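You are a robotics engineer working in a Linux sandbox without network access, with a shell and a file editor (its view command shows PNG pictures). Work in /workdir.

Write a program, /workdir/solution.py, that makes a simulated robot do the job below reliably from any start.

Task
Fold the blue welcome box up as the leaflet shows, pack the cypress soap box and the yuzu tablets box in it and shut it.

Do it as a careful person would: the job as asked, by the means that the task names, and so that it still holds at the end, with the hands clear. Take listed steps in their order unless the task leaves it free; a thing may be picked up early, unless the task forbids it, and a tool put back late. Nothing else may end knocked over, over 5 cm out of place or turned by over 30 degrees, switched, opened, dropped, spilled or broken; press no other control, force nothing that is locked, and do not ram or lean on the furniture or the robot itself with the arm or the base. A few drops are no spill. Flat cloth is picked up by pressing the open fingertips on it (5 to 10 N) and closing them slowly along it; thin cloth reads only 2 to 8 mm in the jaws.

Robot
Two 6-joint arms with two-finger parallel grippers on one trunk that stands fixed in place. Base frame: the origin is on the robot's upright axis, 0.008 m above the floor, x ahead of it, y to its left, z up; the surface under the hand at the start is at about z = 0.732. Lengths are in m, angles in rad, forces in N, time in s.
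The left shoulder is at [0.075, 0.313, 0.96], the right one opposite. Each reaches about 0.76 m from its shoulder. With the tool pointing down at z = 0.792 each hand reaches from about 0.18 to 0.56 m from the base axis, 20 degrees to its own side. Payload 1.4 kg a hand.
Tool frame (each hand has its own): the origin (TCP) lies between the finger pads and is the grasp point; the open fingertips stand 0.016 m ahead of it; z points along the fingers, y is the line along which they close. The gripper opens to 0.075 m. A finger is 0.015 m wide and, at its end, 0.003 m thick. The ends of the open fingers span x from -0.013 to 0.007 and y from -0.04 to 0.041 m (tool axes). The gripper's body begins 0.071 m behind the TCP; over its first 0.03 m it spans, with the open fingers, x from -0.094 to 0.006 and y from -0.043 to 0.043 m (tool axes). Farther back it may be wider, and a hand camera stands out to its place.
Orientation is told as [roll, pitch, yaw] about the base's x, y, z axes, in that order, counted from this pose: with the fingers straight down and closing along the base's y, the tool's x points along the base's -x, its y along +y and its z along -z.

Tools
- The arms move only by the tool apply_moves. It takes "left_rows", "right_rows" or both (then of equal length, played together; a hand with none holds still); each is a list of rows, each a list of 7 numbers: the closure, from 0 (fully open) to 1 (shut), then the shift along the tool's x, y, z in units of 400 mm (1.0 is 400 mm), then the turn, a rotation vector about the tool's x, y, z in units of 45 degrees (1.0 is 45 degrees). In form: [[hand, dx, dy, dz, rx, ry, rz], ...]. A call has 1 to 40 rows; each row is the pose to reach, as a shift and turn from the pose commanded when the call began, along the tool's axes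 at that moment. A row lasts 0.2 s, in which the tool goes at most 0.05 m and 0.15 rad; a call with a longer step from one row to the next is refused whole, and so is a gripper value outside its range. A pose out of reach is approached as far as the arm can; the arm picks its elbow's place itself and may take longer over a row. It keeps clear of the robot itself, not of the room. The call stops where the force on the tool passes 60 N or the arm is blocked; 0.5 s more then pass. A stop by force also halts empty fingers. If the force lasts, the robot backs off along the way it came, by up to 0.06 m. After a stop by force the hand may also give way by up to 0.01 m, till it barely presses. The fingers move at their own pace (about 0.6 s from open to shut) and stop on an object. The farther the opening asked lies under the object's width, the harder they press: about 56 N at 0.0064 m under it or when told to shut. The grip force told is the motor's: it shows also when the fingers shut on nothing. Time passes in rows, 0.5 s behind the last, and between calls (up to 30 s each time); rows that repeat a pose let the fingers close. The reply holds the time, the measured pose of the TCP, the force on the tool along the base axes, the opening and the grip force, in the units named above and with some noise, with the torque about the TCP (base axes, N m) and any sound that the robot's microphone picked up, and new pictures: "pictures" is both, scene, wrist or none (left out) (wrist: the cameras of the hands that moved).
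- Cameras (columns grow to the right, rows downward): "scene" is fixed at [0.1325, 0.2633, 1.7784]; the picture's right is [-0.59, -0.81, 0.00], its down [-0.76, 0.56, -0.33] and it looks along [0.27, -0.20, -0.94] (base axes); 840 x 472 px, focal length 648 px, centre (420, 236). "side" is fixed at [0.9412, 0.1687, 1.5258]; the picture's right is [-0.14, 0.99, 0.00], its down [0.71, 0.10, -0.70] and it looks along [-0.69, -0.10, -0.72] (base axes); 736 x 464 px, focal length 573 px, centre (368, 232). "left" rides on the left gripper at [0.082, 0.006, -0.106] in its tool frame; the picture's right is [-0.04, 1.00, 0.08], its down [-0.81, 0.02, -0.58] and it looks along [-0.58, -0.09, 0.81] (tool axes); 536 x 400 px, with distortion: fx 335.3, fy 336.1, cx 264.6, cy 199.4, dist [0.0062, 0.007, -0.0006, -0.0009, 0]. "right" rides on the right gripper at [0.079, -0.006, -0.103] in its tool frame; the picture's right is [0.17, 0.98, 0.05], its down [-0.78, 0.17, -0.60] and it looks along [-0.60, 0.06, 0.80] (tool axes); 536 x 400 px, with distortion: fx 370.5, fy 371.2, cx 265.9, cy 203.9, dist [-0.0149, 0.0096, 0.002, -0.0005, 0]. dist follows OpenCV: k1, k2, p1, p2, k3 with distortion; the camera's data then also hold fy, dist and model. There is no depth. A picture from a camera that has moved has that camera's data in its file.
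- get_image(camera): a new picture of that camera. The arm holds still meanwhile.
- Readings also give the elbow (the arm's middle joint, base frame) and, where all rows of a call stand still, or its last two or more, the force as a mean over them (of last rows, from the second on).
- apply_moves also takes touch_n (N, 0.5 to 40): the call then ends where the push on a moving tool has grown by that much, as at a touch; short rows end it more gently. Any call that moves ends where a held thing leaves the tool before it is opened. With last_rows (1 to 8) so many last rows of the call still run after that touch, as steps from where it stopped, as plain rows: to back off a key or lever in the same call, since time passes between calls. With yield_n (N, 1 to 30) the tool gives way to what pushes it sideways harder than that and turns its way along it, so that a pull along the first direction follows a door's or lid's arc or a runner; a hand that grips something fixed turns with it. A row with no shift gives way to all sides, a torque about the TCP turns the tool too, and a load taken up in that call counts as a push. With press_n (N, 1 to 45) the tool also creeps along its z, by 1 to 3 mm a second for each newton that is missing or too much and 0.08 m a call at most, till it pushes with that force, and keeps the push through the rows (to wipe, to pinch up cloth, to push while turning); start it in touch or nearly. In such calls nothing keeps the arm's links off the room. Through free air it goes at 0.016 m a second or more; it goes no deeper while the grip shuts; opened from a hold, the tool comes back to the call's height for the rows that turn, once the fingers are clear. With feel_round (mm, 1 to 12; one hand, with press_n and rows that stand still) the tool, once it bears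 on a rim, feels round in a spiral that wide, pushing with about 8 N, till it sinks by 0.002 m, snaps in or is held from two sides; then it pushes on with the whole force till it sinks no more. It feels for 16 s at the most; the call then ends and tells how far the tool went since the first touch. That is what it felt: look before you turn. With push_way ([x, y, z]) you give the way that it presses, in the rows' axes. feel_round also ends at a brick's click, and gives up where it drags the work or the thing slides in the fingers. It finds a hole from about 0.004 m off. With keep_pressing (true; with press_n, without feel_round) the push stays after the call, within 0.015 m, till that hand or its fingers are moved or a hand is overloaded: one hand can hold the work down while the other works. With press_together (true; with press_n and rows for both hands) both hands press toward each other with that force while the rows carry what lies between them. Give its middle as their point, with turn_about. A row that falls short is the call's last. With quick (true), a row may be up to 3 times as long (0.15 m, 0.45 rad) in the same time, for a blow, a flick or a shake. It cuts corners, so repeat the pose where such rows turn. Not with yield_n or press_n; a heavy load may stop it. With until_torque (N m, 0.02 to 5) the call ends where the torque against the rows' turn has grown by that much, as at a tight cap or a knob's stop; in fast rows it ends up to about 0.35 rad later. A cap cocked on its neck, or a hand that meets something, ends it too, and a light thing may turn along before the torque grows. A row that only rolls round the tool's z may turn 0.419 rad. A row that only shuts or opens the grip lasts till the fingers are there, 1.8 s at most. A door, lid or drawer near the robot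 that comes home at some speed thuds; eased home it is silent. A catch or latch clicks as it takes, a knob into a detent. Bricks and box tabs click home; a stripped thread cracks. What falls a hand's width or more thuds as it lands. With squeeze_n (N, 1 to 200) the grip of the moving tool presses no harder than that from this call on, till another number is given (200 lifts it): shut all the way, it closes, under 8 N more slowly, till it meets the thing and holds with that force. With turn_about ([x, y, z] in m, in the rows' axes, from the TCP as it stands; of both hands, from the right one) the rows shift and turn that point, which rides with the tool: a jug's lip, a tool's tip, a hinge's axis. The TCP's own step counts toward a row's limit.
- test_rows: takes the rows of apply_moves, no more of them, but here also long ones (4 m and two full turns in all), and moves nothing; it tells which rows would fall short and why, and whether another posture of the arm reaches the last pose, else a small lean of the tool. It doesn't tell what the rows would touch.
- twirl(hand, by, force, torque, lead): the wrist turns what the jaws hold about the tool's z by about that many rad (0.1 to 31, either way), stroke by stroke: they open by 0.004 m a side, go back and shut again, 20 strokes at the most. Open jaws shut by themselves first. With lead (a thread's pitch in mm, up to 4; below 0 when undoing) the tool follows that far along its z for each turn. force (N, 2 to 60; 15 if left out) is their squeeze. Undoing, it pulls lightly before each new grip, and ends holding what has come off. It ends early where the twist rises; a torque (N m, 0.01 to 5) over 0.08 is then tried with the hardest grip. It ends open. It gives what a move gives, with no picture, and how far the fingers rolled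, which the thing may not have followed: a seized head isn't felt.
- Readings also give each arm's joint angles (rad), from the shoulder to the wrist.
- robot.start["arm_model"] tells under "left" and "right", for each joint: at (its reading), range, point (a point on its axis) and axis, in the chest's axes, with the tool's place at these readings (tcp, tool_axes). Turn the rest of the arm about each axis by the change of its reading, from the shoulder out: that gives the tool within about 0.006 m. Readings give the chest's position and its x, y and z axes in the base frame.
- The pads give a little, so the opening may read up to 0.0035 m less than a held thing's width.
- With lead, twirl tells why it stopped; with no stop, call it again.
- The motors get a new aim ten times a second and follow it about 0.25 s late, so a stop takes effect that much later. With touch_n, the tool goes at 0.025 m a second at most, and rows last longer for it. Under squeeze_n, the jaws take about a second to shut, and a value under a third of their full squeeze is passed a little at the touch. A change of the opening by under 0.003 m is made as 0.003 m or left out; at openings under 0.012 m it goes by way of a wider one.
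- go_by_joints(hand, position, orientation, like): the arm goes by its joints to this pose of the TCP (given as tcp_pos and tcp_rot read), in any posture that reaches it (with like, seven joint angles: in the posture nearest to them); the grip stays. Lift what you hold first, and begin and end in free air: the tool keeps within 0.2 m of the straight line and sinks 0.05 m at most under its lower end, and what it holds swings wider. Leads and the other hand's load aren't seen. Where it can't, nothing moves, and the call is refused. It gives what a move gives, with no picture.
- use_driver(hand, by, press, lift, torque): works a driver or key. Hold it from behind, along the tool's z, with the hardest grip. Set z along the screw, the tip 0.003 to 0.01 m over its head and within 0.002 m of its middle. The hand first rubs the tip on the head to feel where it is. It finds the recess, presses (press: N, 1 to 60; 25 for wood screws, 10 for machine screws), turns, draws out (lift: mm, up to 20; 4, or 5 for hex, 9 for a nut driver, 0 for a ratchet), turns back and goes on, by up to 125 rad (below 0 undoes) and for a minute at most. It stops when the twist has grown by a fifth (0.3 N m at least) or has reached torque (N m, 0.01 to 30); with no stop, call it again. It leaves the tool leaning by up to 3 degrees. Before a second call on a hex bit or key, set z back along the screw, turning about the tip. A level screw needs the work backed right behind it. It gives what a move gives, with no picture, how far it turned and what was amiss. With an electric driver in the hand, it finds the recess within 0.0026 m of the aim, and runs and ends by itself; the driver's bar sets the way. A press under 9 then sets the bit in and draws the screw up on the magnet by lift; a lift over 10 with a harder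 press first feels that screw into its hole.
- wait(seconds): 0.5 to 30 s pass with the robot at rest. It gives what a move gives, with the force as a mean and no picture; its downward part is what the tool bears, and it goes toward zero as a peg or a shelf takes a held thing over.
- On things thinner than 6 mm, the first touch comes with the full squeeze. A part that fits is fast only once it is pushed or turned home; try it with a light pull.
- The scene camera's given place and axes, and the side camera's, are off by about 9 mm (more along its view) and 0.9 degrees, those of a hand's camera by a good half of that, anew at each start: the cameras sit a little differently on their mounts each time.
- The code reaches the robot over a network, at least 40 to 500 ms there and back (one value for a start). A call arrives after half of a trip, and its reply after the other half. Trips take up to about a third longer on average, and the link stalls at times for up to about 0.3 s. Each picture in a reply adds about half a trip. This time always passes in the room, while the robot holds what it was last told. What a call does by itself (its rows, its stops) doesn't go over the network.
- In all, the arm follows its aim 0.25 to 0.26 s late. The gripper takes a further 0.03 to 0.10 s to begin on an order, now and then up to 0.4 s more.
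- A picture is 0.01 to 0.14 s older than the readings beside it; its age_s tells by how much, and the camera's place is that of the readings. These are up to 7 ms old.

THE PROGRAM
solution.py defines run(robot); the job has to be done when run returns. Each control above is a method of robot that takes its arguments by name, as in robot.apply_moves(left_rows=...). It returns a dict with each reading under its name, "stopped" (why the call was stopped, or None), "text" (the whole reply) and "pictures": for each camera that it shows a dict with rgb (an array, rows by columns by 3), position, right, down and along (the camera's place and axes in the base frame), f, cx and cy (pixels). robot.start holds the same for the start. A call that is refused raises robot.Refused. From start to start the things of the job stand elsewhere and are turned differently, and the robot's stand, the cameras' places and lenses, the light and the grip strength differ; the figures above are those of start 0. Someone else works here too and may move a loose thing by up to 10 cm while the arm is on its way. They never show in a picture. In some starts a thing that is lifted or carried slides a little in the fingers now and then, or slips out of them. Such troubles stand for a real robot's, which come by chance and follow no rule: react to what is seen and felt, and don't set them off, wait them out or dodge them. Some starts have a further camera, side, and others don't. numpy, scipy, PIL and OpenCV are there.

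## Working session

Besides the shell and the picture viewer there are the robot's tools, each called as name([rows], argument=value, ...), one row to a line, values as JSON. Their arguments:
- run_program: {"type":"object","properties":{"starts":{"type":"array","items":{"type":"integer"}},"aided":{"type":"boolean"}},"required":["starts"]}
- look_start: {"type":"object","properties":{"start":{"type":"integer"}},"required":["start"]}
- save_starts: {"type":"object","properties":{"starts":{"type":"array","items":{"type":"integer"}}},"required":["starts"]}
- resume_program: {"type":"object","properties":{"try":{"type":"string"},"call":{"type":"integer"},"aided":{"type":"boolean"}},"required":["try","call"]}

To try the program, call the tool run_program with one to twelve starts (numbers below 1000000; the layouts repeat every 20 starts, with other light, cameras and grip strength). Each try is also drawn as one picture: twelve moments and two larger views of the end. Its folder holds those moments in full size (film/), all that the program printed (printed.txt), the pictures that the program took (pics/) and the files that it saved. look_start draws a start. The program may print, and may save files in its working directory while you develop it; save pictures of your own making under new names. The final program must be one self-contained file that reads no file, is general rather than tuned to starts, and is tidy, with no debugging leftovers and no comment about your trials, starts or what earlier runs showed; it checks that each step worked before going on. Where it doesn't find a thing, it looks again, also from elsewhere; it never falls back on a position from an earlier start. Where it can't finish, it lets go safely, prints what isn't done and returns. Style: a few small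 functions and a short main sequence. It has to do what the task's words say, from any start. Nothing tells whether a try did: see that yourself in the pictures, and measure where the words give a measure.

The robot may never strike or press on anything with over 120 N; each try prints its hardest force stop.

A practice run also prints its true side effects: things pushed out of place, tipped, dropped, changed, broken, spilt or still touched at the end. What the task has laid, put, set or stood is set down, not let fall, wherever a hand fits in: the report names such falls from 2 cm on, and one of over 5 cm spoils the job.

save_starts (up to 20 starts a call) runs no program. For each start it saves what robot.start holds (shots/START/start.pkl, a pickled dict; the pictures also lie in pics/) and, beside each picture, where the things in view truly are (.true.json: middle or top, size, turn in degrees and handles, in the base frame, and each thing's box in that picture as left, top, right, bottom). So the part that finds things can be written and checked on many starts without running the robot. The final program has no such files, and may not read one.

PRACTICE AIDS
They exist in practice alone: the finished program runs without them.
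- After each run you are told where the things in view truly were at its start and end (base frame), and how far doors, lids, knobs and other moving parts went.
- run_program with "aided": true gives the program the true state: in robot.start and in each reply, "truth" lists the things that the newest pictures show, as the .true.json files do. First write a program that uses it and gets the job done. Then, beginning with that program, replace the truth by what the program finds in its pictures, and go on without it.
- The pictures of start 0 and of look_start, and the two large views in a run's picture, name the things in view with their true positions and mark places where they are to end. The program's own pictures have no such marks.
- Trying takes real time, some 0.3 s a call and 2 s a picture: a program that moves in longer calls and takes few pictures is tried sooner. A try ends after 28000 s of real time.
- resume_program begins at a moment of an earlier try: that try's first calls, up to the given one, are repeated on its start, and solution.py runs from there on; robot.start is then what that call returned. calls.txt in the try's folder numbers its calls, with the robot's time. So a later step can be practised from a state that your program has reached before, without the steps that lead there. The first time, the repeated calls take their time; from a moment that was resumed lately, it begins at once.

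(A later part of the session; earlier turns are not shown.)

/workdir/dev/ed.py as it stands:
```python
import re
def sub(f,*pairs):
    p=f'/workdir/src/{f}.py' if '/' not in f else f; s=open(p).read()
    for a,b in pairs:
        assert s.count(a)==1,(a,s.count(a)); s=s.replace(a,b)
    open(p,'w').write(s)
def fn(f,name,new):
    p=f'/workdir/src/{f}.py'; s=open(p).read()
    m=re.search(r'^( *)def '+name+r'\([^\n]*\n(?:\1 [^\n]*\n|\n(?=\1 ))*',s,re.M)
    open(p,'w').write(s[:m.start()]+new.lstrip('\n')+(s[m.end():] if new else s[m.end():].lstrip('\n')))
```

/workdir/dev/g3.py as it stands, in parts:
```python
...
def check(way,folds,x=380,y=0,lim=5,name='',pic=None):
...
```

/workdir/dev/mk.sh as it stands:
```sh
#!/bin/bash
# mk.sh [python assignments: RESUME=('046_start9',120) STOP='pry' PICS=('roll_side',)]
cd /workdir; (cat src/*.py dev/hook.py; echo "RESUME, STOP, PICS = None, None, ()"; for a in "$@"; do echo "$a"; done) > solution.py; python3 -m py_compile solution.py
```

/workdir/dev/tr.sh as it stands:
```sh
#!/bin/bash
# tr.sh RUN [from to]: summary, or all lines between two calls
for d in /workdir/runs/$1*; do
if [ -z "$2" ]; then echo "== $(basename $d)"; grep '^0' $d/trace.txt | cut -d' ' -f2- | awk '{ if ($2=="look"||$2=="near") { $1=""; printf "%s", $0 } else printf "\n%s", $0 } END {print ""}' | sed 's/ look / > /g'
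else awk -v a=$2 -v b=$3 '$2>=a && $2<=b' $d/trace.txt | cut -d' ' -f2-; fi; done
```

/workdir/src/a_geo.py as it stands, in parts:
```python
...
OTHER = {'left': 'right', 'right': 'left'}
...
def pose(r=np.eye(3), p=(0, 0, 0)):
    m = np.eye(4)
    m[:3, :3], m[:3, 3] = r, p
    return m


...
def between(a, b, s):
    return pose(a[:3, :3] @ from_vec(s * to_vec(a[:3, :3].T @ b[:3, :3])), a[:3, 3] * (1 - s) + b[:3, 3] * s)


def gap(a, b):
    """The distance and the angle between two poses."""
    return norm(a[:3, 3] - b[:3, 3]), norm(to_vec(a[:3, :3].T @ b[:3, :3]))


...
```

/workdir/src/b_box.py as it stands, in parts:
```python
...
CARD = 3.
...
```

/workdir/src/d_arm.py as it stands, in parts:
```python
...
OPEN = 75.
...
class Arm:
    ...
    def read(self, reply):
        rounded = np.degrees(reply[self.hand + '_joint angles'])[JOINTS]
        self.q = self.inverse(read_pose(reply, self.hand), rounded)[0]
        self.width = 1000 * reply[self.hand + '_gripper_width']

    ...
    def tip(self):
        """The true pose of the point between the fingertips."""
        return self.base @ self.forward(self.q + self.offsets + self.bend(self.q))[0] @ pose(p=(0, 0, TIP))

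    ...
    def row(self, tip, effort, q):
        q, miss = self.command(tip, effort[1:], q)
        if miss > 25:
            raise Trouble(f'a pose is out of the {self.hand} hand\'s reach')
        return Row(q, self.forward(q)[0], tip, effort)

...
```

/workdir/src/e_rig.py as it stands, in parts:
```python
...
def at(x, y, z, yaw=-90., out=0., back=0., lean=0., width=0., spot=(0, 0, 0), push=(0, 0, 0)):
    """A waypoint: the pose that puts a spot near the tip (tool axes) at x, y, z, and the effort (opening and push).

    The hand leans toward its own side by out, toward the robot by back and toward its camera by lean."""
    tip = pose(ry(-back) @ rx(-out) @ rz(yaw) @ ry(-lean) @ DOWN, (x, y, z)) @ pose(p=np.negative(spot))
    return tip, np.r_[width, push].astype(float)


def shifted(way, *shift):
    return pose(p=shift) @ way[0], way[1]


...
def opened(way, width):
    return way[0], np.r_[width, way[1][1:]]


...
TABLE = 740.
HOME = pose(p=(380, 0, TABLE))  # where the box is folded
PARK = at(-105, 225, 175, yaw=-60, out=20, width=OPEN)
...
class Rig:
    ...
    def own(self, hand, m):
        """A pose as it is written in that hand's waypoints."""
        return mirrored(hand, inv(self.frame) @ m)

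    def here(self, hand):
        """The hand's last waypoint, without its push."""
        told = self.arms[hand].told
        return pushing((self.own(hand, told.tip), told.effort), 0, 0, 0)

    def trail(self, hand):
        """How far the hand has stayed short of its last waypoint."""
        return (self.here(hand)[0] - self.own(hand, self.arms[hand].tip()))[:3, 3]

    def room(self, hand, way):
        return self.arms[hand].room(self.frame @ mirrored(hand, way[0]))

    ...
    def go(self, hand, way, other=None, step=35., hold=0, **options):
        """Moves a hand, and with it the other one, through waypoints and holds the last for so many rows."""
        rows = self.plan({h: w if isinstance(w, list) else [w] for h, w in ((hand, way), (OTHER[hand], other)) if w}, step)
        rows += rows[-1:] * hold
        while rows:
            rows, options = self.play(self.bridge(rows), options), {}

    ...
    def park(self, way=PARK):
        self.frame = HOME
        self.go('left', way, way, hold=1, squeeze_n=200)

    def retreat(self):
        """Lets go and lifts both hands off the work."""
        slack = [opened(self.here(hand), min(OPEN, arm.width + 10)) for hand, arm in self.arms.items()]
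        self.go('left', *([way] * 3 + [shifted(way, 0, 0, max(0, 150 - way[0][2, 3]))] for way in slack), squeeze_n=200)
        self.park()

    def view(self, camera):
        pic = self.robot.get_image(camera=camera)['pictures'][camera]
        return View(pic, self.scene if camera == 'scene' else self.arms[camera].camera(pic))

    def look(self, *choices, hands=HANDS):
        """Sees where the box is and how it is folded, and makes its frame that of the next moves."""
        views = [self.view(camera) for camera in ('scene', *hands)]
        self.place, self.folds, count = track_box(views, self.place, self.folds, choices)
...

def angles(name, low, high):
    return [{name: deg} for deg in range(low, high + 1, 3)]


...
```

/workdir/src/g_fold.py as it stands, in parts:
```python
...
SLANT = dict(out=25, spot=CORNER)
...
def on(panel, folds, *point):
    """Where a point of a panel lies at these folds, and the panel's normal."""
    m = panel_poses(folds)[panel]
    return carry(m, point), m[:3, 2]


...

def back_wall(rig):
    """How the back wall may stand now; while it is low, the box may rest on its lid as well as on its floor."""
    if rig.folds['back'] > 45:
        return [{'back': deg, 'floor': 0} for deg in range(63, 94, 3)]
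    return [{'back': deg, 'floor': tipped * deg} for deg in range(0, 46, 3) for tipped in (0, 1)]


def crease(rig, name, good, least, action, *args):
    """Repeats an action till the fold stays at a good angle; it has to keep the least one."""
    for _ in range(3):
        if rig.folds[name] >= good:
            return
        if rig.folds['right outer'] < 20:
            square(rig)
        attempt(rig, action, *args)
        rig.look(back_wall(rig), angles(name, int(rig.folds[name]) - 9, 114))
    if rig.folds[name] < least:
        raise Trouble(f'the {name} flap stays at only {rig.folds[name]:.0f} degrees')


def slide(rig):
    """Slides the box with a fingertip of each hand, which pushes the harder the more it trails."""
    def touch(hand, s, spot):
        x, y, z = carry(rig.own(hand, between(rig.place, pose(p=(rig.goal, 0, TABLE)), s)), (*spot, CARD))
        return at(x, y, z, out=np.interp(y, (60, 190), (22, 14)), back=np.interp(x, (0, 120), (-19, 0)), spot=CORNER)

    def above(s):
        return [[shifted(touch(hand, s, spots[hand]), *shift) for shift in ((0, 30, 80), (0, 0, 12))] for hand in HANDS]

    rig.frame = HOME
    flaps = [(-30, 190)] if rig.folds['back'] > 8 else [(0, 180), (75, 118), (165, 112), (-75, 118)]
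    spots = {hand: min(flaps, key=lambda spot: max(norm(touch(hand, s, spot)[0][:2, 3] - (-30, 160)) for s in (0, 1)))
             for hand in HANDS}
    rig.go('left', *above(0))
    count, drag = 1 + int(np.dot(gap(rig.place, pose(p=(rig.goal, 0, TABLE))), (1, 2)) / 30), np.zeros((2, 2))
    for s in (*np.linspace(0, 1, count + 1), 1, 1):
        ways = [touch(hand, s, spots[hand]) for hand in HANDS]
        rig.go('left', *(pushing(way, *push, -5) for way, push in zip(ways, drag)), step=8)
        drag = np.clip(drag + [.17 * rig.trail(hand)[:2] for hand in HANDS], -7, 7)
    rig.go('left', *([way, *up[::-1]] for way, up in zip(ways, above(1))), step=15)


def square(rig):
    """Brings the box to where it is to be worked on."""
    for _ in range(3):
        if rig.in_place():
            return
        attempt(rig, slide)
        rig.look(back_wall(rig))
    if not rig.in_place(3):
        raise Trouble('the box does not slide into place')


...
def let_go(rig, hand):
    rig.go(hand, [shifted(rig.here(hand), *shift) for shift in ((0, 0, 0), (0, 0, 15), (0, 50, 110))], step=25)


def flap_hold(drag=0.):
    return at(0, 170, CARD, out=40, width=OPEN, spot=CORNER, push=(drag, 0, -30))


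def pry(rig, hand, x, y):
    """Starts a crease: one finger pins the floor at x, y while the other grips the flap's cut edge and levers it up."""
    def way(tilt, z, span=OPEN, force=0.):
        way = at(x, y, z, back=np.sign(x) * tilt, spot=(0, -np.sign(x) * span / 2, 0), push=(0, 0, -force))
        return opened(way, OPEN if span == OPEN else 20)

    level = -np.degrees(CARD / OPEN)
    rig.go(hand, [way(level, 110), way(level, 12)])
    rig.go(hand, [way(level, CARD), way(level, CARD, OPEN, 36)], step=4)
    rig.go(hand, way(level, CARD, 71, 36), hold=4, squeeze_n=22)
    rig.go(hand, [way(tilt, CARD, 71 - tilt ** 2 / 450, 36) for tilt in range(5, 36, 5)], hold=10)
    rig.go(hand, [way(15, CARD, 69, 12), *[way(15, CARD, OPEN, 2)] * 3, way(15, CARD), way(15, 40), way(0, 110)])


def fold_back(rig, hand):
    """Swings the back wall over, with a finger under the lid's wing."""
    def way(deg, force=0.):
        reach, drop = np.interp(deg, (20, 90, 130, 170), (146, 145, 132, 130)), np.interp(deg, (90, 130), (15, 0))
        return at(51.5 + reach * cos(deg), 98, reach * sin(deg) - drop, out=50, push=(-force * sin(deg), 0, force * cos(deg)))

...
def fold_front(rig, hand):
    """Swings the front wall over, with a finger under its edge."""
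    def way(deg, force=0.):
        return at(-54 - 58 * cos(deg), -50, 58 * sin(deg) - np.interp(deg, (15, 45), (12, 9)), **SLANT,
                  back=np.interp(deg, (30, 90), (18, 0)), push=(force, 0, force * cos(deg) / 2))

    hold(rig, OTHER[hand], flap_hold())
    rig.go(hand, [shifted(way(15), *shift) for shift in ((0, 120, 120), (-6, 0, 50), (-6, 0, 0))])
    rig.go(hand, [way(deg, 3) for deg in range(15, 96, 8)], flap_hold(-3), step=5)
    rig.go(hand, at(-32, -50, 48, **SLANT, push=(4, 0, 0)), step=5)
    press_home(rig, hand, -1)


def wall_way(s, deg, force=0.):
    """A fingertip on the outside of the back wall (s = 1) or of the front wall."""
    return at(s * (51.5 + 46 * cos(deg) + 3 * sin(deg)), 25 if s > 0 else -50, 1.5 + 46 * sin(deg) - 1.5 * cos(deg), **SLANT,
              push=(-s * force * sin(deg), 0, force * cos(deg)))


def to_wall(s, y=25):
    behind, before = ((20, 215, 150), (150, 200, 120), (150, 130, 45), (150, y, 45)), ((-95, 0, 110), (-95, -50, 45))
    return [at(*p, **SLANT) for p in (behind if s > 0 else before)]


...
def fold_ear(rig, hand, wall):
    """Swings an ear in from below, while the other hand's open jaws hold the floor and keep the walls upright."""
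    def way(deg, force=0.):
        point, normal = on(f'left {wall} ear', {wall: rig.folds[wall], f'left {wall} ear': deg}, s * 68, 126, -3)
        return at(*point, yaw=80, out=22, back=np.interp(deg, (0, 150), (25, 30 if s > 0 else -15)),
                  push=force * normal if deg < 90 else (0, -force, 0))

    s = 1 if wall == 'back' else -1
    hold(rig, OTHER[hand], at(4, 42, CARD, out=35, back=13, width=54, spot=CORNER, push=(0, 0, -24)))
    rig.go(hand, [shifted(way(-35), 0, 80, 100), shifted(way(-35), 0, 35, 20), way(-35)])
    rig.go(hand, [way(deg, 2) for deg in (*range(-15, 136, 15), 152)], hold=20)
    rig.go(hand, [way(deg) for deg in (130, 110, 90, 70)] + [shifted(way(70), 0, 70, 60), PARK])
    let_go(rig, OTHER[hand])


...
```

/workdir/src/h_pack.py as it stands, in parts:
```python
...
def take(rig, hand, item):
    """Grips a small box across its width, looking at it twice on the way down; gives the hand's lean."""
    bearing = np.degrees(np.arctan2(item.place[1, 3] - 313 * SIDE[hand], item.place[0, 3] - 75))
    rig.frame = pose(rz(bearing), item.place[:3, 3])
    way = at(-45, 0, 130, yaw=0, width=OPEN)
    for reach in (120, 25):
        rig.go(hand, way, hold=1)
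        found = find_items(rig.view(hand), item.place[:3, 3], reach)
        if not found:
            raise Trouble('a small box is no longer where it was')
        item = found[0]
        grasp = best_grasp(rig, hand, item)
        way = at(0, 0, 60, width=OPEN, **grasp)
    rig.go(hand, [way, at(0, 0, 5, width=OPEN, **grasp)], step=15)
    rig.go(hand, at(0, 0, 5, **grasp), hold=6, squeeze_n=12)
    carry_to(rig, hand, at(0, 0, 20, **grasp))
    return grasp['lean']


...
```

run_program(starts=[0,1,2,3], aided=true)

```text
start 0: the program ran to its end; ended at 441 s after 195 calls; force stops 0; side effects: none; picture: runs/054_start0/film.png
truly, at the start (base frame, m): blue welcome box middle [0.265, -0.015, 0.734], turned -92.0 degrees; cypress soap box middle [0.455, -0.228, 0.741], turned -89.0 degrees; blue welcome box inside top [0.269, -0.015, 0.735], turned -92.0 degrees; yuzu tablets box middle [0.445, 0.401, 0.741], turned -53.0 degrees; blue welcome box right back ear middle [0.341, -0.13, 0.734], turned to 0.0 degrees (shut 90.0, open 0.0); blue welcome box right lid wing middle [0.422, -0.123, 0.734], turned to 0.0 degrees (shut 90.0, open 0.0); blue welcome box right outer wall middle [0.262, -0.138, 0.734], turned to -0.0 degrees (shut 90.0, open 0.0); blue welcome box right wall top middle [0.261, -0.17, 0.734], turned to -0.0 degrees (shut 90.0, open 0.0); blue welcome box right inner wall middle [0.26, -0.201, 0.734], turned to -0.0 degrees (shut 90.0, open 0.0); blue welcome box back wall middle [0.346, -0.017, 0.734], turned to -0.0 degrees (shut 90.0, open 0.0); blue welcome box lid middle [0.425, -0.02, 0.734], turned to -0.0 degrees (shut 90.0, open 0.0); blue welcome box right front ear middle [0.183, -0.125, 0.734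], turned to -0.0 degrees (shut 90.0, open 0.0); blue welcome box tuck flap middle [0.5, -0.022, 0.734], turned to -0.0 degrees (shut 90.0, open 0.0); blue welcome box front wall middle [0.185, -0.013, 0.734], turned to 0.0 degrees (shut 90.0, open 0.0); blue pyjama top middle [0.569, 0.597, 0.766], its own corners (two of the hem, then the upper outer ends) [[0.597, 0.499, 0.735], [0.604, 0.591, 0.734], [0.644, 0.663, 0.736], [0.472, 0.566, 0.733]], the middle of its top edge [0.532, 0.693, 0.743], 23% lying open; blue welcome box left lid wing middle [0.428, 0.083, 0.734], turned to 0.0 degrees (shut 90.0, open 0.0)
truly, at the end (base frame, m): blue welcome box middle [0.379, 0.011, 0.734], turned -92.0 degrees; cypress soap box middle [0.451, -0.265, 0.741], turned -178.0 degrees; blue welcome box inside top [0.383, 0.01, 0.735], turned -92.0 degrees; yuzu tablets box middle [0.445, 0.401, 0.741], turned -53.0 degrees; blue welcome box left front ear middle [0.313, 0.121, 0.758], turned to -37.4 degrees (shut 90.0, open 0.0); blue welcome box right front ear middle [0.305, -0.095, 0.758], turned to -36.6 degrees (shut 90.0, open 0.0); blue welcome box right inner wall middle [0.372, -0.176, 0.734], turned to 0.4 degrees (shut 90.0, open 0.0); blue welcome box left inner wall middle [0.386, 0.197, 0.734], turned to 0.0 degrees (shut 90.0, open 0.0); blue welcome box right wall top middle [0.373, -0.144, 0.734], turned to -0.4 degrees (shut 90.0, open 0.0); blue welcome box right lid wing middle [0.443, -0.095, 0.841], turned to -0.0 degrees (shut 90.0, open 0.0); blue welcome box left wall top middle [0.385, 0.165, 0.734], turned to 0.0 degrees (shut 90.0, open 0.0); blue welcome box left lid wing middle [0.451, 0.111, 0.841], turned to -0.0 degrees (shut 90.0, open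 0.0); blue welcome box right outer wall middle [0.374, -0.112, 0.734], turned to 0.0 degrees (shut 90.0, open 0.0); blue welcome box left outer wall middle [0.384, 0.133, 0.734], turned to 0.0 degrees (shut 90.0, open 0.0); blue welcome box right back ear middle [0.441, -0.101, 0.759], turned to -29.9 degrees (shut 90.0, open 0.0); blue welcome box left back ear middle [0.45, 0.117, 0.759], turned to -30.1 degrees (shut 90.0, open 0.0)
truly, parts that move: blue welcome box right back ear turns from 90 (shut) to 0 (open) degrees: 0 at the start, -57.4 to 0 on the way, -29.9 at the end; blue welcome box right lid wing turns from 90 (shut) to 0 (open) degrees: 0 at the start, 0 to 0 on the way, -0 at the end; blue welcome box right outer wall turns from 90 (shut) to 0 (open) degrees: -0 at the start, -0.1 to 0.4 on the way, 0 at the end; blue welcome box right wall top turns from 90 (shut) to 0 (open) degrees: -0 at the start, -0.6 to -0 on the way, -0.4 at the end; blue welcome box right inner wall turns from 90 (shut) to 0 (open) degrees: -0 at the start, -0 to 0.6 on the way, 0.4 at the end; blue welcome box back wall turns from 90 (shut) to 0 (open) degrees: -0 at the start, -0 to 157.1 on the way, 81.6 at the end; blue welcome box lid turns from 90 (shut) to 0 (open) degrees: -0 at the start, -8.9 to 9.3 on the way, -0.2 at the end; blue welcome box right front ear turns from 90 (shut) to 0 (open) degrees: -0 at the start, -75.5 to -0 on the way, -36.6 at the end
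FAILED the left back ear flap stays at only -28 degrees 493 s

start 1: the program ran to its end; ended at 548 s after 210 calls; force stops 0; side effects: none; picture: runs/054_start1/film.png
truly, at the start (base frame, m): blue welcome box middle [0.379, -0.088, 0.733], turned -105.0 degrees; cypress soap box middle [0.518, -0.433, 0.742], turned 79.0 degrees; blue welcome box inside top [0.382, -0.089, 0.735], turned -105.0 degrees; yuzu tablets box middle [0.606, 0.207, 0.741], turned -7.0 degrees; blue welcome box right inner wall middle [0.33, -0.267, 0.733], turned to -0.0 degrees (shut 90.0, open 0.0); blue welcome box right wall top middle [0.338, -0.237, 0.733], turned to -0.0 degrees (shut 90.0, open 0.0); blue pyjama top middle [0.74, 0.499, 0.766], its own corners (two of the hem, then the upper outer ends) [[0.758, 0.399, 0.735], [0.774, 0.49, 0.733], [0.821, 0.557, 0.736], [0.641, 0.479, 0.733]], the middle of its top edge [0.713, 0.599, 0.743], 23% lying open; blue welcome box left inner wall middle [0.427, 0.092, 0.733], turned to -0.0 degrees (shut 90.0, open 0.0); blue welcome box right outer wall middle [0.346, -0.206, 0.733], turned to -0.0 degrees (shut 90.0, open 0.0); blue welcome box right back ear middle [0.425, -0.217, 0.733], turned to 0.0 degrees (shut 90.0, open 0.0)
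truly, at the end (base frame, m): blue welcome box middle [0.373, 0.007, 0.734], turned -92.0 degrees; cypress soap box middle [0.518, -0.433, 0.742], turned 79.0 degrees; blue welcome box inside top [0.377, 0.006, 0.735], turned -92.0 degrees; yuzu tablets box middle [0.606, 0.207, 0.741], turned -7.0 degrees; blue welcome box left front ear middle [0.307, 0.116, 0.758], turned to -41.2 degrees (shut 90.0, open 0.0); blue welcome box right front ear middle [0.299, -0.099, 0.759], turned to -35.1 degrees (shut 90.0, open 0.0); blue welcome box right inner wall middle [0.365, -0.18, 0.734], turned to 0.5 degrees (shut 90.0, open 0.0); blue welcome box right lid wing middle [0.431, -0.099, 0.841], turned to 0.0 degrees (shut 90.0, open 0.0); blue welcome box left inner wall middle [0.381, 0.193, 0.734], turned to 0.0 degrees (shut 90.0, open 0.0); blue welcome box left lid wing middle [0.44, 0.107, 0.841], turned to -0.2 degrees (shut 90.0, open 0.0); blue welcome box right wall top middle [0.366, -0.148, 0.734], turned to -0.5 degrees (shut 90.0, open 0.0); blue welcome box left wall top middle [0.379, 0.161, 0.734], turned to -0.0 degrees (shut 90.0, open 0.0); blue welcome box right outer wall middle [0.368, -0.116, 0.734], turned to 0.3 degrees (shut 90.0, open 0.0); blue welcome box left outer wall middle [0.378, 0.129, 0.734], turned to 0.0 degrees (shut 90.0, open 0.0); blue welcome box left back ear middle [0.408, 0.097, 0.763], turned to 86.2 degrees (shut 90.0, open 0.0); blue welcome box right back ear middle [0.431, -0.106, 0.76], turned to -23.8 degrees (shut 90.0, open 0.0)
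truly, parts that move: blue welcome box right inner wall turns from 90 (shut) to 0 (open) degrees: -0 at the start, -0.1 to 0.6 on the way, 0.5 at the end; blue welcome box right wall top turns from 90 (shut) to 0 (open) degrees: -0 at the start, -0.6 to -0 on the way, -0.5 at the end; blue welcome box left inner wall turns from 90 (shut) to 0 (open) degrees: -0 at the start, -0 to 0.1 on the way, 0 at the end; blue welcome box right outer wall turns from 90 (shut) to 0 (open) degrees: -0 at the start, -0.1 to 0.3 on the way, 0.3 at the end; blue welcome box right back ear turns from 90 (shut) to 0 (open) degrees: 0 at the start, -49.8 to 0 on the way, -23.8 at the end; blue welcome box right front ear turns from 90 (shut) to 0 (open) degrees: -0 at the start, -78 to -0 on the way, -35.1 at the end; blue welcome box left wall top turns from 90 (shut) to 0 (open) degrees: -0 at the start, -0.1 to 0.1 on the way, -0 at the end; blue welcome box left outer wall turns from 90 (shut) to 0 (open) degrees: -0 at the start, -0 to 1.4 on the way, 0 at the end
FAILED the left front ear flap stays at only 3 degrees 594 s

start 2: the program ran to its end; ended at 118 s after 63 calls; force stops 0; side effects: none; picture: runs/054_start2/film.png
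truly, at the start (base frame, m): blue welcome box middle [0.424, -0.014, 0.733], turned -55.0 degrees; cypress soap box middle [0.575, -0.233, 0.741], turned -16.0 degrees; blue welcome box inside top [0.428, -0.012, 0.735], turned -55.0 degrees; yuzu tablets box middle [0.501, 0.308, 0.739], turned 144.0 degrees; blue welcome box left inner wall middle [0.318, 0.139, 0.733], turned to -0.0 degrees (shut 90.0, open 0.0); blue welcome box left wall top middle [0.336, 0.114, 0.733], turned to -0.0 degrees (shut 90.0, open 0.0); blue welcome box left outer wall middle [0.355, 0.087, 0.733], turned to -0.0 degrees (shut 90.0, open 0.0); blue welcome box left front ear middle [0.295, 0.034, 0.733], turned to -0.0 degrees (shut 90.0, open 0.0); blue welcome box left back ear middle [0.425, 0.124, 0.733], turned to 0.0 degrees (shut 90.0, open 0.0); blue welcome box front wall middle [0.358, -0.059, 0.733], turned to 0.0 degrees (shut 90.0, open 0.0); blue welcome box left lid wing middle [0.497, 0.162, 0.733], turned to 0.0 degrees (shut 90.0, open 0.0); blue welcome box back wall middle [0.491, 0.032, 0.733], turned to -0.0 degrees (shut 90.0, open 0.0); blue welcome box lid middle [0.555, 0.077, 0.733], turned to -0.0 degrees (shut 90.0, open 0.0); blue welcome box right front ear middle [0.423, -0.151, 0.733], turned to -0.0 degrees (shut 90.0, open 0.0); blue welcome box right outer wall middle [0.494, -0.115, 0.733], turned to -0.0 degrees (shut 90.0, open 0.0); blue welcome box right back ear middle [0.553, -0.061, 0.733], turned to 0.0 degrees (shut 90.0, open 0.0)
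truly, at the end (base frame, m): blue welcome box middle [0.424, -0.014, 0.733], turned -55.0 degrees; cypress soap box middle [0.575, -0.233, 0.741], turned -16.0 degrees; blue welcome box inside top [0.428, -0.012, 0.735], turned -55.0 degrees; yuzu tablets box middle [0.501, 0.308, 0.739], turned 144.0 degrees; blue welcome box right inner wall middle [0.53, -0.167, 0.733], turned to -0.0 degrees (shut 90.0, open 0.0); blue welcome box right wall top middle [0.512, -0.141, 0.733], turned to -0.0 degrees (shut 90.0, open 0.0); blue welcome box right outer wall middle [0.494, -0.115, 0.733], turned to -0.0 degrees (shut 90.0, open 0.0); blue welcome box right front ear middle [0.423, -0.151, 0.733], turned to -0.0 degrees (shut 90.0, open 0.0); blue welcome box right back ear middle [0.553, -0.061, 0.733], turned to 0.0 degrees (shut 90.0, open 0.0); blue welcome box right lid wing middle [0.614, -0.008, 0.733], turned to 0.0 degrees (shut 90.0, open 0.0); blue welcome box front wall middle [0.358, -0.059, 0.733], turned to 0.0 degrees (shut 90.0, open 0.0); blue welcome box back wall middle [0.491, 0.032, 0.733], turned to -0.0 degrees (shut 90.0, open 0.0); welcome box leaflet middle [0.777, 0.018, 0.864], turned -95.0 degrees; blue welcome box lid middle [0.555, 0.077, 0.733], turned to -0.0 degrees (shut 90.0, open 0.0); blue welcome box tuck flap middle [0.617, 0.119, 0.733], turned to -0.0 degrees (shut 90.0, open 0.0); blue welcome box left front ear middle [0.295, 0.034, 0.733], turned to -0.0 degrees (shut 90.0, open 0.0)
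truly, parts that move: blue welcome box left inner wall turns from 90 (shut) to 0 (open) degrees: -0 at the start, -0 to -0 on the way, -0 at the end; blue welcome box left wall top turns from 90 (shut) to 0 (open) degrees: -0 at the start, -0 to -0 on the way, -0 at the end; blue welcome box left outer wall turns from 90 (shut) to 0 (open) degrees: -0 at the start, -0 to -0 on the way, -0 at the end; blue welcome box left front ear turns from 90 (shut) to 0 (open) degrees: -0 at the start, -0 to -0 on the way, -0 at the end; blue welcome box left back ear turns from 90 (shut) to 0 (open) degrees: 0 at the start, 0 to 0 on the way, 0 at the end; blue welcome box front wall turns from 90 (shut) to 0 (open) degrees: 0 at the start, 0 to 0 on the way, 0 at the end; blue welcome box left lid wing turns from 90 (shut) to 0 (open) degrees: 0 at the start, 0 to 0 on the way, 0 at the end; blue welcome box back wall turns from 90 (shut) to 0 (open) degrees: -0 at the start, -0 to -0 on the way, -0 at the end
FAILED a pose is out of the right hand's reach 124 s

start 3: the program ran to its end; ended at 266 s after 138 calls; force stops 0; side effects: none; picture: runs/054_start3/film.png
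truly, at the start (base frame, m): blue welcome box middle [0.312, 0.087, 0.739], turned -86.0 degrees; cypress soap box middle [0.396, -0.213, 0.747], turned 151.0 degrees; blue welcome box inside top [0.316, 0.087, 0.74], turned -86.0 degrees; yuzu tablets box middle [0.488, 0.367, 0.745], turned -16.0 degrees; blue welcome box right front ear middle [0.241, -0.031, 0.739], turned to -0.0 degrees (shut 90.0, open 0.0); blue welcome box right wall top middle [0.322, -0.068, 0.739], turned to -0.0 degrees (shut 90.0, open 0.0); blue welcome box right outer wall middle [0.32, -0.036, 0.739], turned to -0.0 degrees (shut 90.0, open 0.0); blue welcome box right inner wall middle [0.324, -0.099, 0.739], turned to -0.0 degrees (shut 90.0, open 0.0); blue welcome box right back ear middle [0.398, -0.021, 0.739], turned to 0.0 degrees (shut 90.0, open 0.0); blue welcome box front wall middle [0.232, 0.081, 0.739], turned to 0.0 degrees (shut 90.0, open 0.0); blue welcome box back wall middle [0.393, 0.092, 0.739], turned to -0.0 degrees (shut 90.0, open 0.0); blue welcome box right lid wing middle [0.478, -0.006, 0.739], turned to 0.0 degrees (shut 90.0, open 0.0); blue welcome box lid middle [0.471, 0.097, 0.739], turned to -0.0 degrees (shut 90.0, open 0.0); blue welcome box left front ear middle [0.226, 0.194, 0.739], turned to -0.0 degrees (shut 90.0, open 0.0); blue welcome box left outer wall middle [0.305, 0.209, 0.739], turned to -0.0 degrees (shut 90.0, open 0.0); blue welcome box left inner wall middle [0.3, 0.273, 0.739], turned to -0.0 degrees (shut 90.0, open 0.0)
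truly, at the end (base frame, m): blue welcome box middle [0.226, 0.032, 0.739], turned -116.0 degrees; cypress soap box middle [0.48, -0.273, 0.747], turned -180.0 degrees; blue welcome box inside top [0.229, 0.031, 0.74], turned -116.0 degrees; yuzu tablets box middle [0.488, 0.367, 0.745], turned -16.0 degrees; blue welcome box right lid wing middle [0.321, -0.127, 0.77], turned to 0.0 degrees (shut 90.0, open 0.0); blue welcome box right back ear middle [0.248, -0.103, 0.747], turned to 0.0 degrees (shut 90.0, open 0.0); blue welcome box right inner wall middle [0.145, -0.136, 0.739], turned to 0.0 degrees (shut 90.0, open 0.0); blue welcome box right wall top middle [0.159, -0.107, 0.739], turned to -0.0 degrees (shut 90.0, open 0.0); blue welcome box right outer wall middle [0.173, -0.078, 0.739], turned to 0.0 degrees (shut 90.0, open 0.0); blue welcome box tuck flap middle [0.43, -0.065, 0.792], turned to -0.0 degrees (shut 90.0, open 0.0); blue welcome box lid middle [0.365, -0.034, 0.77], turned to -0.2 degrees (shut 90.0, open 0.0); blue welcome box back wall middle [0.297, -0.002, 0.747], turned to 17.1 degrees (shut 90.0, open 0.0); blue welcome box left inner wall middle [0.306, 0.201, 0.739], turned to -0.0 degrees (shut 90.0, open 0.0); blue welcome box left wall top middle [0.293, 0.172, 0.739], turned to 0.2 degrees (shut 90.0, open 0.0); blue welcome box left front ear middle [0.203, 0.168, 0.739], turned to 0.4 degrees (shut 90.0, open 0.0); blue welcome box right front ear middle [0.106, -0.035, 0.739], turned to 0.0 degrees (shut 90.0, open 0.0)
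truly, parts that move: blue welcome box right front ear turns from 90 (shut) to 0 (open) degrees: -0 at the start, -0 to -0 on the way, 0 at the end; blue welcome box right wall top turns from 90 (shut) to 0 (open) degrees: -0 at the start, -0 to -0 on the way, -0 at the end; blue welcome box right outer wall turns from 90 (shut) to 0 (open) degrees: -0 at the start, -0 to -0 on the way, 0 at the end; blue welcome box right inner wall turns from 90 (shut) to 0 (open) degrees: -0 at the start, -0 to -0 on the way, 0 at the end; blue welcome box right back ear turns from 90 (shut) to 0 (open) degrees: 0 at the start, 0 to 0 on the way, 0 at the end; blue welcome box front wall turns from 90 (shut) to 0 (open) degrees: 0 at the start, 0 to 0 on the way, 0 at the end; blue welcome box back wall turns from 90 (shut) to 0 (open) degrees: -0 at the start, -0 to 38.5 on the way, 17.1 at the end; blue welcome box right lid wing turns from 90 (shut) to 0 (open) degrees: 0 at the start, 0 to 0 on the way, 0 at the end
FAILED the box does not slide into place 267 s
```

```bash
cd /workdir; dev/tr.sh 054
```

```text
== 054_start0

2 blank 250,-18,-2
55 cal 1,0,0,1,3,1 m-3,-1,5 0,0,0,-2,-1,1 m2,2,-2 W0,-3,0
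59   spot 1.05@447,397 e2,1,1 | 0.82@452,-234 e3,-3,1
59 set_aside  near 0.44@452,-232 e1,-3,1 near 0.26@453,-231 e0,-2,-3
72   c 195,-243,-176 z0 t0 y 165,422,-51 z0 t0
76   spot 1.09@449,-270 e2,2,2 | 1.03@447,397 e2,1,1 > 265,-18,-2 e0,0,0
80 pry left 36 104 > 258,-17,-4 e0,1,-1 back19+1
89 slide  > 312,-5,-2 e0,-1,0 back19-3
101 slide  > 323,-3,-1 e0,-1,-1 back19-3
111 pry right -38 45 > 334,-5,0 e0,-1,-1 front16-1 back17-1
120 fold_back left > 334,-4,0 e0,0,-1 back77-0
131 slide  > 372,-2,-1 e0,-1,-1 back77-3
142 fold_front left > 374,0,-1 e-1,-1,0 front93+0 back74-1 lfe-38+41 rfe-38+36
154 press_wall left 1 > 375,1,-2 e-1,-1,-1 front80+15 back92-0 lfe-38+42 lbe-30+29 rfe-38+36 rbe-30+29
165 fold_ear left back > 377,1,-2 e0,-1,0 front80+16 back86-1 lfe-38+42 lbe-30+23 rfe-37+35 rbe-30+29
175 fold_ear left back > 379,3,-3 e0,-2,-1 front80+18 back84-1 lfe-38+43 lbe-30+6 rfe-37+35 rbe-30+29
185 fold_ear left back > 380,6,-3 e1,-2,-1 front80+20 back82-1 lfe-37+42 lbe-30+2 rfe-37+34 rbe-30+29
195 FAILED the left back ear flap stays at only -28 degrees
== 054_start1

2 blank 404,-78,-16
55 cal 0,0,0,1,1,-2 m1,1,13 -1,0,0,-1,1,-2 m-1,3,8 W-6,-3,-1
59   spot 1.29@505,-438 e0,-1,2 | 1.10@605,202 e0,1,0 > 371,-90,-16 e-1,0,0
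63 slide  > 324,-17,-1 e0,0,1 back-0-1
77 pry left 36 104 > 319,-16,-3 e0,0,0 back20+0
86 slide  > 342,-6,-2 e0,-1,0 back20-2
97 slide  > 350,-4,-1 e0,-1,0 back20-2
107 pry right -38 45 > 359,-3,1 e-1,0,0 floor17-0 front16+0 back18+0
116 fold_back left > 359,-2,1 e0,0,1 floor0-0 back78-1
127 slide  > 374,-1,0 e0,0,0 back78-3
137 fold_front left > 376,0,-1 e0,0,0 front95-0 back76-0 lfe-42+44 rfe-42+40
149 press_wall left 1 > 375,0,0 e1,0,1 back91-1 lfe-42+41 lbe-24+23 rfe-42+40 rbe-24+23
160 fold_ear left back > 375,-1,-1 e0,0,0 front80+14 back90-1 lfe-42+40 lbe2+0 rfe-42+41 rbe-24+24
170 fold_ear left back > 372,0,-2 e1,0,0 front80+14 back85-1 lfe-42+39 lbe86+2 rfe-39+38 rbe-24+24
180 fold_ear left front > 372,2,-3 e0,-1,0 back85-1 lfe-42+42 rfe-37+38 rbe-24+24
190 fold_ear left front > 370,3,-3 e1,-1,0 back85-1 lfe-42+42 rfe-35+36 rbe-24+24
200 fold_ear left front > 368,3,-3 e0,-1,0 back85-1 lfe-41+44 rfe-35+36 rbe-24+23
210 FAILED the left front ear flap stays at only 3 degrees
== 054_start2

2 blank 416,-12,34
55 cal 0,0,0,0,0,3 m-1,1,14 0,0,0,-1,-1,-1 m1,3,-9 W1,-3,-1
59   spot 0.97@502,301 e3,4,1 | 0.75@574,-239 e2,2,1
59 set_aside  near 0.41@573,-236 e0,4,1
62 TROUBLE a pose is out of the right hand's reach
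63 FAILED a pose is out of the right hand's reach
== 054_start3

2 blank 290,90,4
55 cal 0,0,0,-2,0,1 m-2,6,-6 0,0,1,1,0,0 m2,3,-1 W-1,5,0
59   spot 1.32@485,374 e-2,2,0 | 0.88@397,-209 e-3,-1,1
59 set_aside  near 0.64@397,-209 e-3,-1,1 near 0.29@401,-203 e-4,-8,1
72   c 142,-371,176 z0 t0 y 195,267,-20 z0 t0
76   spot 1.46@480,-268 e-1,0,0 | 1.35@485,374 e-2,2,0 > 310,92,4 e0,0,0
80 slide  > 280,9,-1 e0,0,0 back-0-1
93 pry left 36 104 > 225,37,-25 e0,0,1 back17+1
102 slide 
103 ! slide+13 right hand : row 4 (row 4: the arm would meet the robot's body; short by 0.004 m and 0.017 rad)
104 ! slide+17 right hand : row 1 (row 1: the arm would meet the robot's body; short by 0.007 m and 0.017 rad)
105 ! slide+17 right hand : row 3 (row 3: the arm would meet the robot's body; short by 0.004 m and 0.0 rad)
106 ! slide+17 right hand : row 8 (row 8: the arm would meet the robot's body; short by 0.006 m and 0.017 rad)
107 ! slide+17 right hand : row 1 (row 1: the arm would meet the robot's body; short by 0.009 m and 0.017 rad) > 225,37,-25 e0,0,1 back17-1
117 slide 
118 ! slide+13 right hand : row 5 (row 5: the arm would meet the robot's body; short by 0.035 m and 0.087 rad)
118 ! slide+13 stopped in row 6 (right hand): the arm was blocked (arm near the robot's body); the commanded pose is now the measured one
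118 TROUBLE a move was stopped: stopped in row 6 (right hand): the arm was blocked (arm near the robot's body); the commanded pose is now the measured one > 225,37,-25 e0,0,1 back17-1
123 slide 
124 ! slide+13 right hand : row 4 (row 4: the arm would meet the robot's body; short by 0.007 m and 0.017 rad)
125 ! slide+17 right hand : row 1 (row 1: the arm would meet the robot's body; short by 0.009 m and 0.017 rad)
126 ! slide+17 right hand : row 4 (row 4: the arm would meet the robot's body; short by 0.003 m and 0.0 rad)
127 ! slide+17 right hand : row 4 (row 4: the arm would meet the robot's body; short by 0.007 m and 0.017 rad) > 225,37,-25 e0,1,1 back17-1
138 FAILED the box does not slide into place
```

```bash
cd /workdir && dev/tr.sh 054_start0 90 97 | grep -v park; dev/tr.sh 054_start0 145 149; dev/tr.sh 054_start0 158 160;  dev/tr.sh 054_start3 94 99; dev/tr.sh 054_start0 81 85;  dev/tr.sh 054_start2 59 63
```

```text
90 slide+13 || l -136,169,18 e3,1,2 r -162,199,21 e1,0,4
91 slide+17 || l -137,170,5 e2,2,0 r -162,198,5 e1,-1,1
92 slide+17 |box 8,3,2| l -133,174,5 e-13,0,0 r -147,198,5 e-12,4,1
93 slide+17 |box 32,10,2| l -102,180,5 e-3,1,1 r -108,190,5 e-1,1,1
94 slide+17 |box 52,15,2| l -82,183,5 e-2,-1,0 r -82,184,5 e-2,1,0
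95 slide+17 |box 53,16,2| l -78,184,5 e1,0,0 r -81,184,5 e-1,0,0
96 slide+17 |box 53,16,2| l -78,183,5 e1,0,0 r -80,183,5 e-1,0,0
97 slide+19 |box 53,16,2| l -82,213,82 e-2,-1,-3 r -81,214,82 e-1,0,-3
145 fold_front+7 || l -115,-55,7 e2,1,2
146 fold_front+8 front=82|box 4,2,0| l -59,-54,54 e-10,2,2 r -8,169,1 e-8,4,-7
147 fold_front+9 front=103|box 4,2,0| l -37,-54,54 e-5,2,3
148 press_home+2 front=162 lfe=-76 rfe=-76|box 4,2,0| l -2,-51,16 e12,5,-14 r -8,169,0 e-8,4,-7
149 press_home+4 front=93 lfe=-38 rfe=-38|box 4,2,0| l -106,225,176 e-1,0,1 r -7,169,1 e-7,4,-6
158 press_wall+3 back=128|| l 29,21,35 e8,2,-3 r -4,171,2 e-4,6,-5
159 press_home+2 front=80 back=157 lid=-9 lbe=-57 rbe=-57|| l 5,25,9 e-9,6,-21 r -2,171,3 e-2,5,-4
160 press_home+4 back=92 lid=-0 rbe=-30|| l -103,224,175 e2,-1,0 r -7,171,1 e-7,6,-7
94 pry+7 || l 76,104,13 e3,0,3
95 pry+8 || l 69,107,-5 e-5,3,-6
96 pry+9 || l 68,106,-5 e-3,2,-6 w70
97 pry+10 back=38 lbe=2|box -7,-2,0| l 61,108,13 e-3,4,-10 w51
98 pry+11 back=17|box -55,27,-25| l 73,105,112 e0,1,2
99 park+2 |box -55,27,-25| l -104,224,175 e1,-1,0 r -106,224,175 e-1,-1,0
81 pry+7 || l 73,105,17 e0,1,6
82 pry+8 || l 66,109,-6 e-7,5,-8
83 pry+9 || l 66,109,-6 e-5,5,-8 w72
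84 pry+10 floor=2 back=38 lfe=2 lbe=5 lo=2|box -7,-2,1| l 60,109,11 e-4,5,-12 w51
85 pry+11 floor=0 back=19 lid=-2 lbe=1 lo=-0|box -7,0,-1| l 73,104,110 e-1,0,0
59   spot 0.97@502,301 e3,4,1 | 0.75@574,-239 e2,2,1
59 set_aside 
61 take+6 || r -5,2,126 e40,2,-4
62   near 0.41@573,-236 e0,4,1
62 TROUBLE a pose is out of the right hand's reach
63 retreat+3 || l 570,-633,211 e0,1,1 r -1,-5,140 e-40,16,-10
63 FAILED a pose is out of the right hand's reach
```

```bash
cd /workdir && python3 - <<'E'
exec(open('dev/ed.py').read())
fn('g_fold','back_wall','''
def loose_parts(rig):
    """How the walls and the unfolded ears may stand now; while the lid is low, the box may as well rest on that."""
    folds = rig.folds
    if folds['back'] < 45:
        return [[{'back': deg, 'floor': tipped * deg} for deg in range(0, 46, 3) for tipped in (0, 1)]]
    walls = [angles(name, 66, 102) for name in ('back', 'front') if folds[name] > 45 and folds['right outer'] < 20]
    return walls + [angles(name, -48, 0, 6) for name in folds if 'ear' in name and folds[name] < 10]
''')
sub('g_fold',("rig.look(back_wall(rig), angles","rig.look(*loose_parts(rig), angles"),("rig.look(back_wall(rig))","rig.look(*loose_parts(rig))"),
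("""    rig.go(hand, [way(15, CARD, 69, 12), *[way(15, CARD, OPEN, 2)] * 3, way(15, CARD), way(15, 40), way(0, 110)])""",
"""    rig.go(hand, [way(20, CARD, 69, 30), way(20, CARD, OPEN, 30)], hold=2)
    rig.go(hand, [way(15, CARD), way(15, 40), way(0, 110)], step=15, squeeze_n=200)"""),
("""    rig.go('left', *above(0))
    count, drag = 1 + int(np.dot(gap(rig.place, pose(p=(rig.goal, 0, TABLE))), (1, 2)) / 30), np.zeros((2, 2))
    for s in (*np.linspace(0, 1, count + 1), 1, 1):
""","""    rig.go('left', *above(0))
    length, drag = np.dot(gap(rig.place, goal), (1, 2)), np.zeros((2, 2))
    end = 1.05 + 7 / length  # the fingertips creep on the card
    for s in (*np.linspace(0, end, 2 + int(length / 30)), end, end):
"""),("above(1))), step=15)","above(end))), step=15)"),
("between(rig.place, pose(p=(rig.goal, 0, TABLE)), s)), (*spot","between(rig.place, goal, s)), (*spot"),
("""    rig.frame = HOME
    flaps = [(-30, 190)] if rig.folds['back'] > 8 else [(0, 180), (75, 118), (165, 112), (-75, 118)]
""","""    rig.frame, goal = HOME, pose(p=(rig.goal, 0, TABLE))
    flaps = [spot for spot, lid in (((-30, 190), 180), ((25, 180), 45), ((25, 110), 45), ((75, 118), 8), ((165, 112), 8),
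                                    ((-75, 118), 8)) if rig.folds['back'] < lid]
"""))
fn('g_fold','press_home','''
def press_home(rig, hand, s, deg=149):
    """Presses a wall that leans inward down to that angle till its crease has set, and takes both hands away."""
    force = 4.
    for _ in range(6):
        rig.go(hand, wall_way(s, deg, force), flap_hold(4 * s), step=5, hold=3)
        force = np.clip(force + np.clip(rig.trail(hand) @ wall_way(s, deg, 1)[1][1:], -7, 7), 0, 34)
    back = [wall_way(s, deg) for deg in range(135, 110 if s > 0 else 70, -10)]
    rig.go(hand, [wall_way(s, 135, 3), *back, *to_wall(s)[::-1], PARK], flap_hold())
    let_go(rig, OTHER[hand])
''')
sub('g_fold',("""    rig.go(hand, at(-32, -50, 48, **SLANT, push=(4, 0, 0)), step=5)""","""    rig.go(hand, [at(-32, -50, 48, **SLANT, push=(4, 0, 0)), wall_way(-1, 135, 3)], step=5)"""))
sub('e_rig',("""def angles(name, low, high):
    return [{name: deg} for deg in range(low, high + 1, 3)]""","""def angles(name, low, high, step=3):
    return [{name: deg} for deg in range(low, high + 1, step)]"""))
fn('e_rig','retreat','''
    def retreat(self):
        """Lowers a small box that is still held, lets go and lifts both hands off the work."""
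        self.frame, ways = HOME, []
        for hand, arm in self.arms.items():
            if arm.width > arm.told.effort[0] + 35:
                self.go(hand, shifted(self.here(hand), 0, 0, 5 - self.here(hand)[0][2, 3]), step=10)
            slack = self.own(hand, arm.tip()), np.r_[min(OPEN, arm.width + 10), 0, 0, 0]
            lifted = shifted(slack, 0, 0, max(0, 90 - slack[0][2, 3]))
            ways.append([slack] * 4 + [lifted, opened((between(lifted[0], PARK[0] @ pose(p=(0, 0, -150)), .3), slack[1]), 50)])
        self.go('left', *ways, squeeze_n=200)
        self.park()
''')
sub('h_pack',("""    way = at(-45, 0, 130, yaw=0, width=OPEN)
""","""    way = max((at(-45 - 1.5 * lean, 0, 130, yaw=0, lean=lean, width=OPEN) for lean in (0, 10, 20, 30)),
              key=lambda way: min(5, rig.room(hand, way)))
"""))
E
cat > /tmp/a.py <<'E'
exec(open('/workdir/dev/g3.py').read())
for wall,s in (('back',1),('front',-1)):
  for ear in (0,-20,-40):
    F={'back':88,'front':88,f'left {wall} ear':ear}
    def way(deg):
        point, normal = on(f'left {wall} ear', {wall: 88, f'left {wall} ear': deg}, s * 68, 126, -3)
        return at(*point, yaw=80, out=22, back=np.interp(deg, (0, 150), (25, 30 if s > 0 else -15)))
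    for d in (-35,-50,-65,-80):
        if ear-50<d<ear-20: check(way(d),F,lim=8,name=f'{wall} {ear} {d}'); check(shifted(way(d),0,17,10),F,lim=8,name=f'    ')
E
python3 /tmp/a.py
```

```text
back 0 -35 lbe/fing -4   
     lbe/tip 5   
back -20 -50 lbe/fing -4 lw/plate 6   
     lbe/tip -2   
back -20 -65 lbe/fing -5 lw/plate 0   
     lbe/fing 1   
back -40 -65 lbe/fing -5 lw/plate 0   
     lbe/tip -2   
back -40 -80 lbe/fing -5 lw/plate -7   
     lbe/tip -2 lw/fing 4   
front 0 -35    
        
front -20 -50 lfe/tip 6   
     lfe/tip 7   
front -20 -65    
        
front -40 -65 lfe/tip -2   
     lfe/tip -1   
front -40 -80 lfe/tip -0   
     lfe/tip 0   
```

```bash
cd /workdir && python3 - <<'E'
exec(open('dev/ed.py').read())
sub('e_rig',("""            lifted = shifted(slack, 0, 0, max(0, 90 - slack[0][2, 3]))
            ways.append([slack] * 4 + [lifted, opened((between(lifted[0], PARK[0] @ pose(p=(0, 0, -150)), .3), slack[1]), 50)])
""","""            ways.append([slack] * 4 + [shifted(slack, 0, 0, max(0, 130 - slack[0][2, 3]))])
"""))
sub('d_arm',("miss > 25","miss > 60"))
sub('g_fold',("""    def way(deg, force=0.):
        point, normal = on(f'left {wall} ear', {wall: rig.folds[wall], f'left {wall} ear': deg}, s * 68, 126, -3)""",
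"""    def way(deg, force=0., reach=36.):
        point, normal = on(f'left {wall} ear', {wall: rig.folds[wall], f'left {wall} ear': deg}, s * 68, 90 + reach, -3)"""),
("""    s = 1 if wall == 'back' else -1
""","""    s, start = 1 if wall == 'back' else -1, min(-35, rig.folds[f'{hand} {wall} ear'] - 28)
"""),
("[shifted(way(-35), 0, 80, 100), shifted(way(-35), 0, 35, 20), way(-35)]","[shifted(way(start), 0, 80, 100), shifted(way(start + 10, 0, 70), 0, 0, 20), way(start)]"))
E
dev/mk.sh
```

```text
(no output)
```

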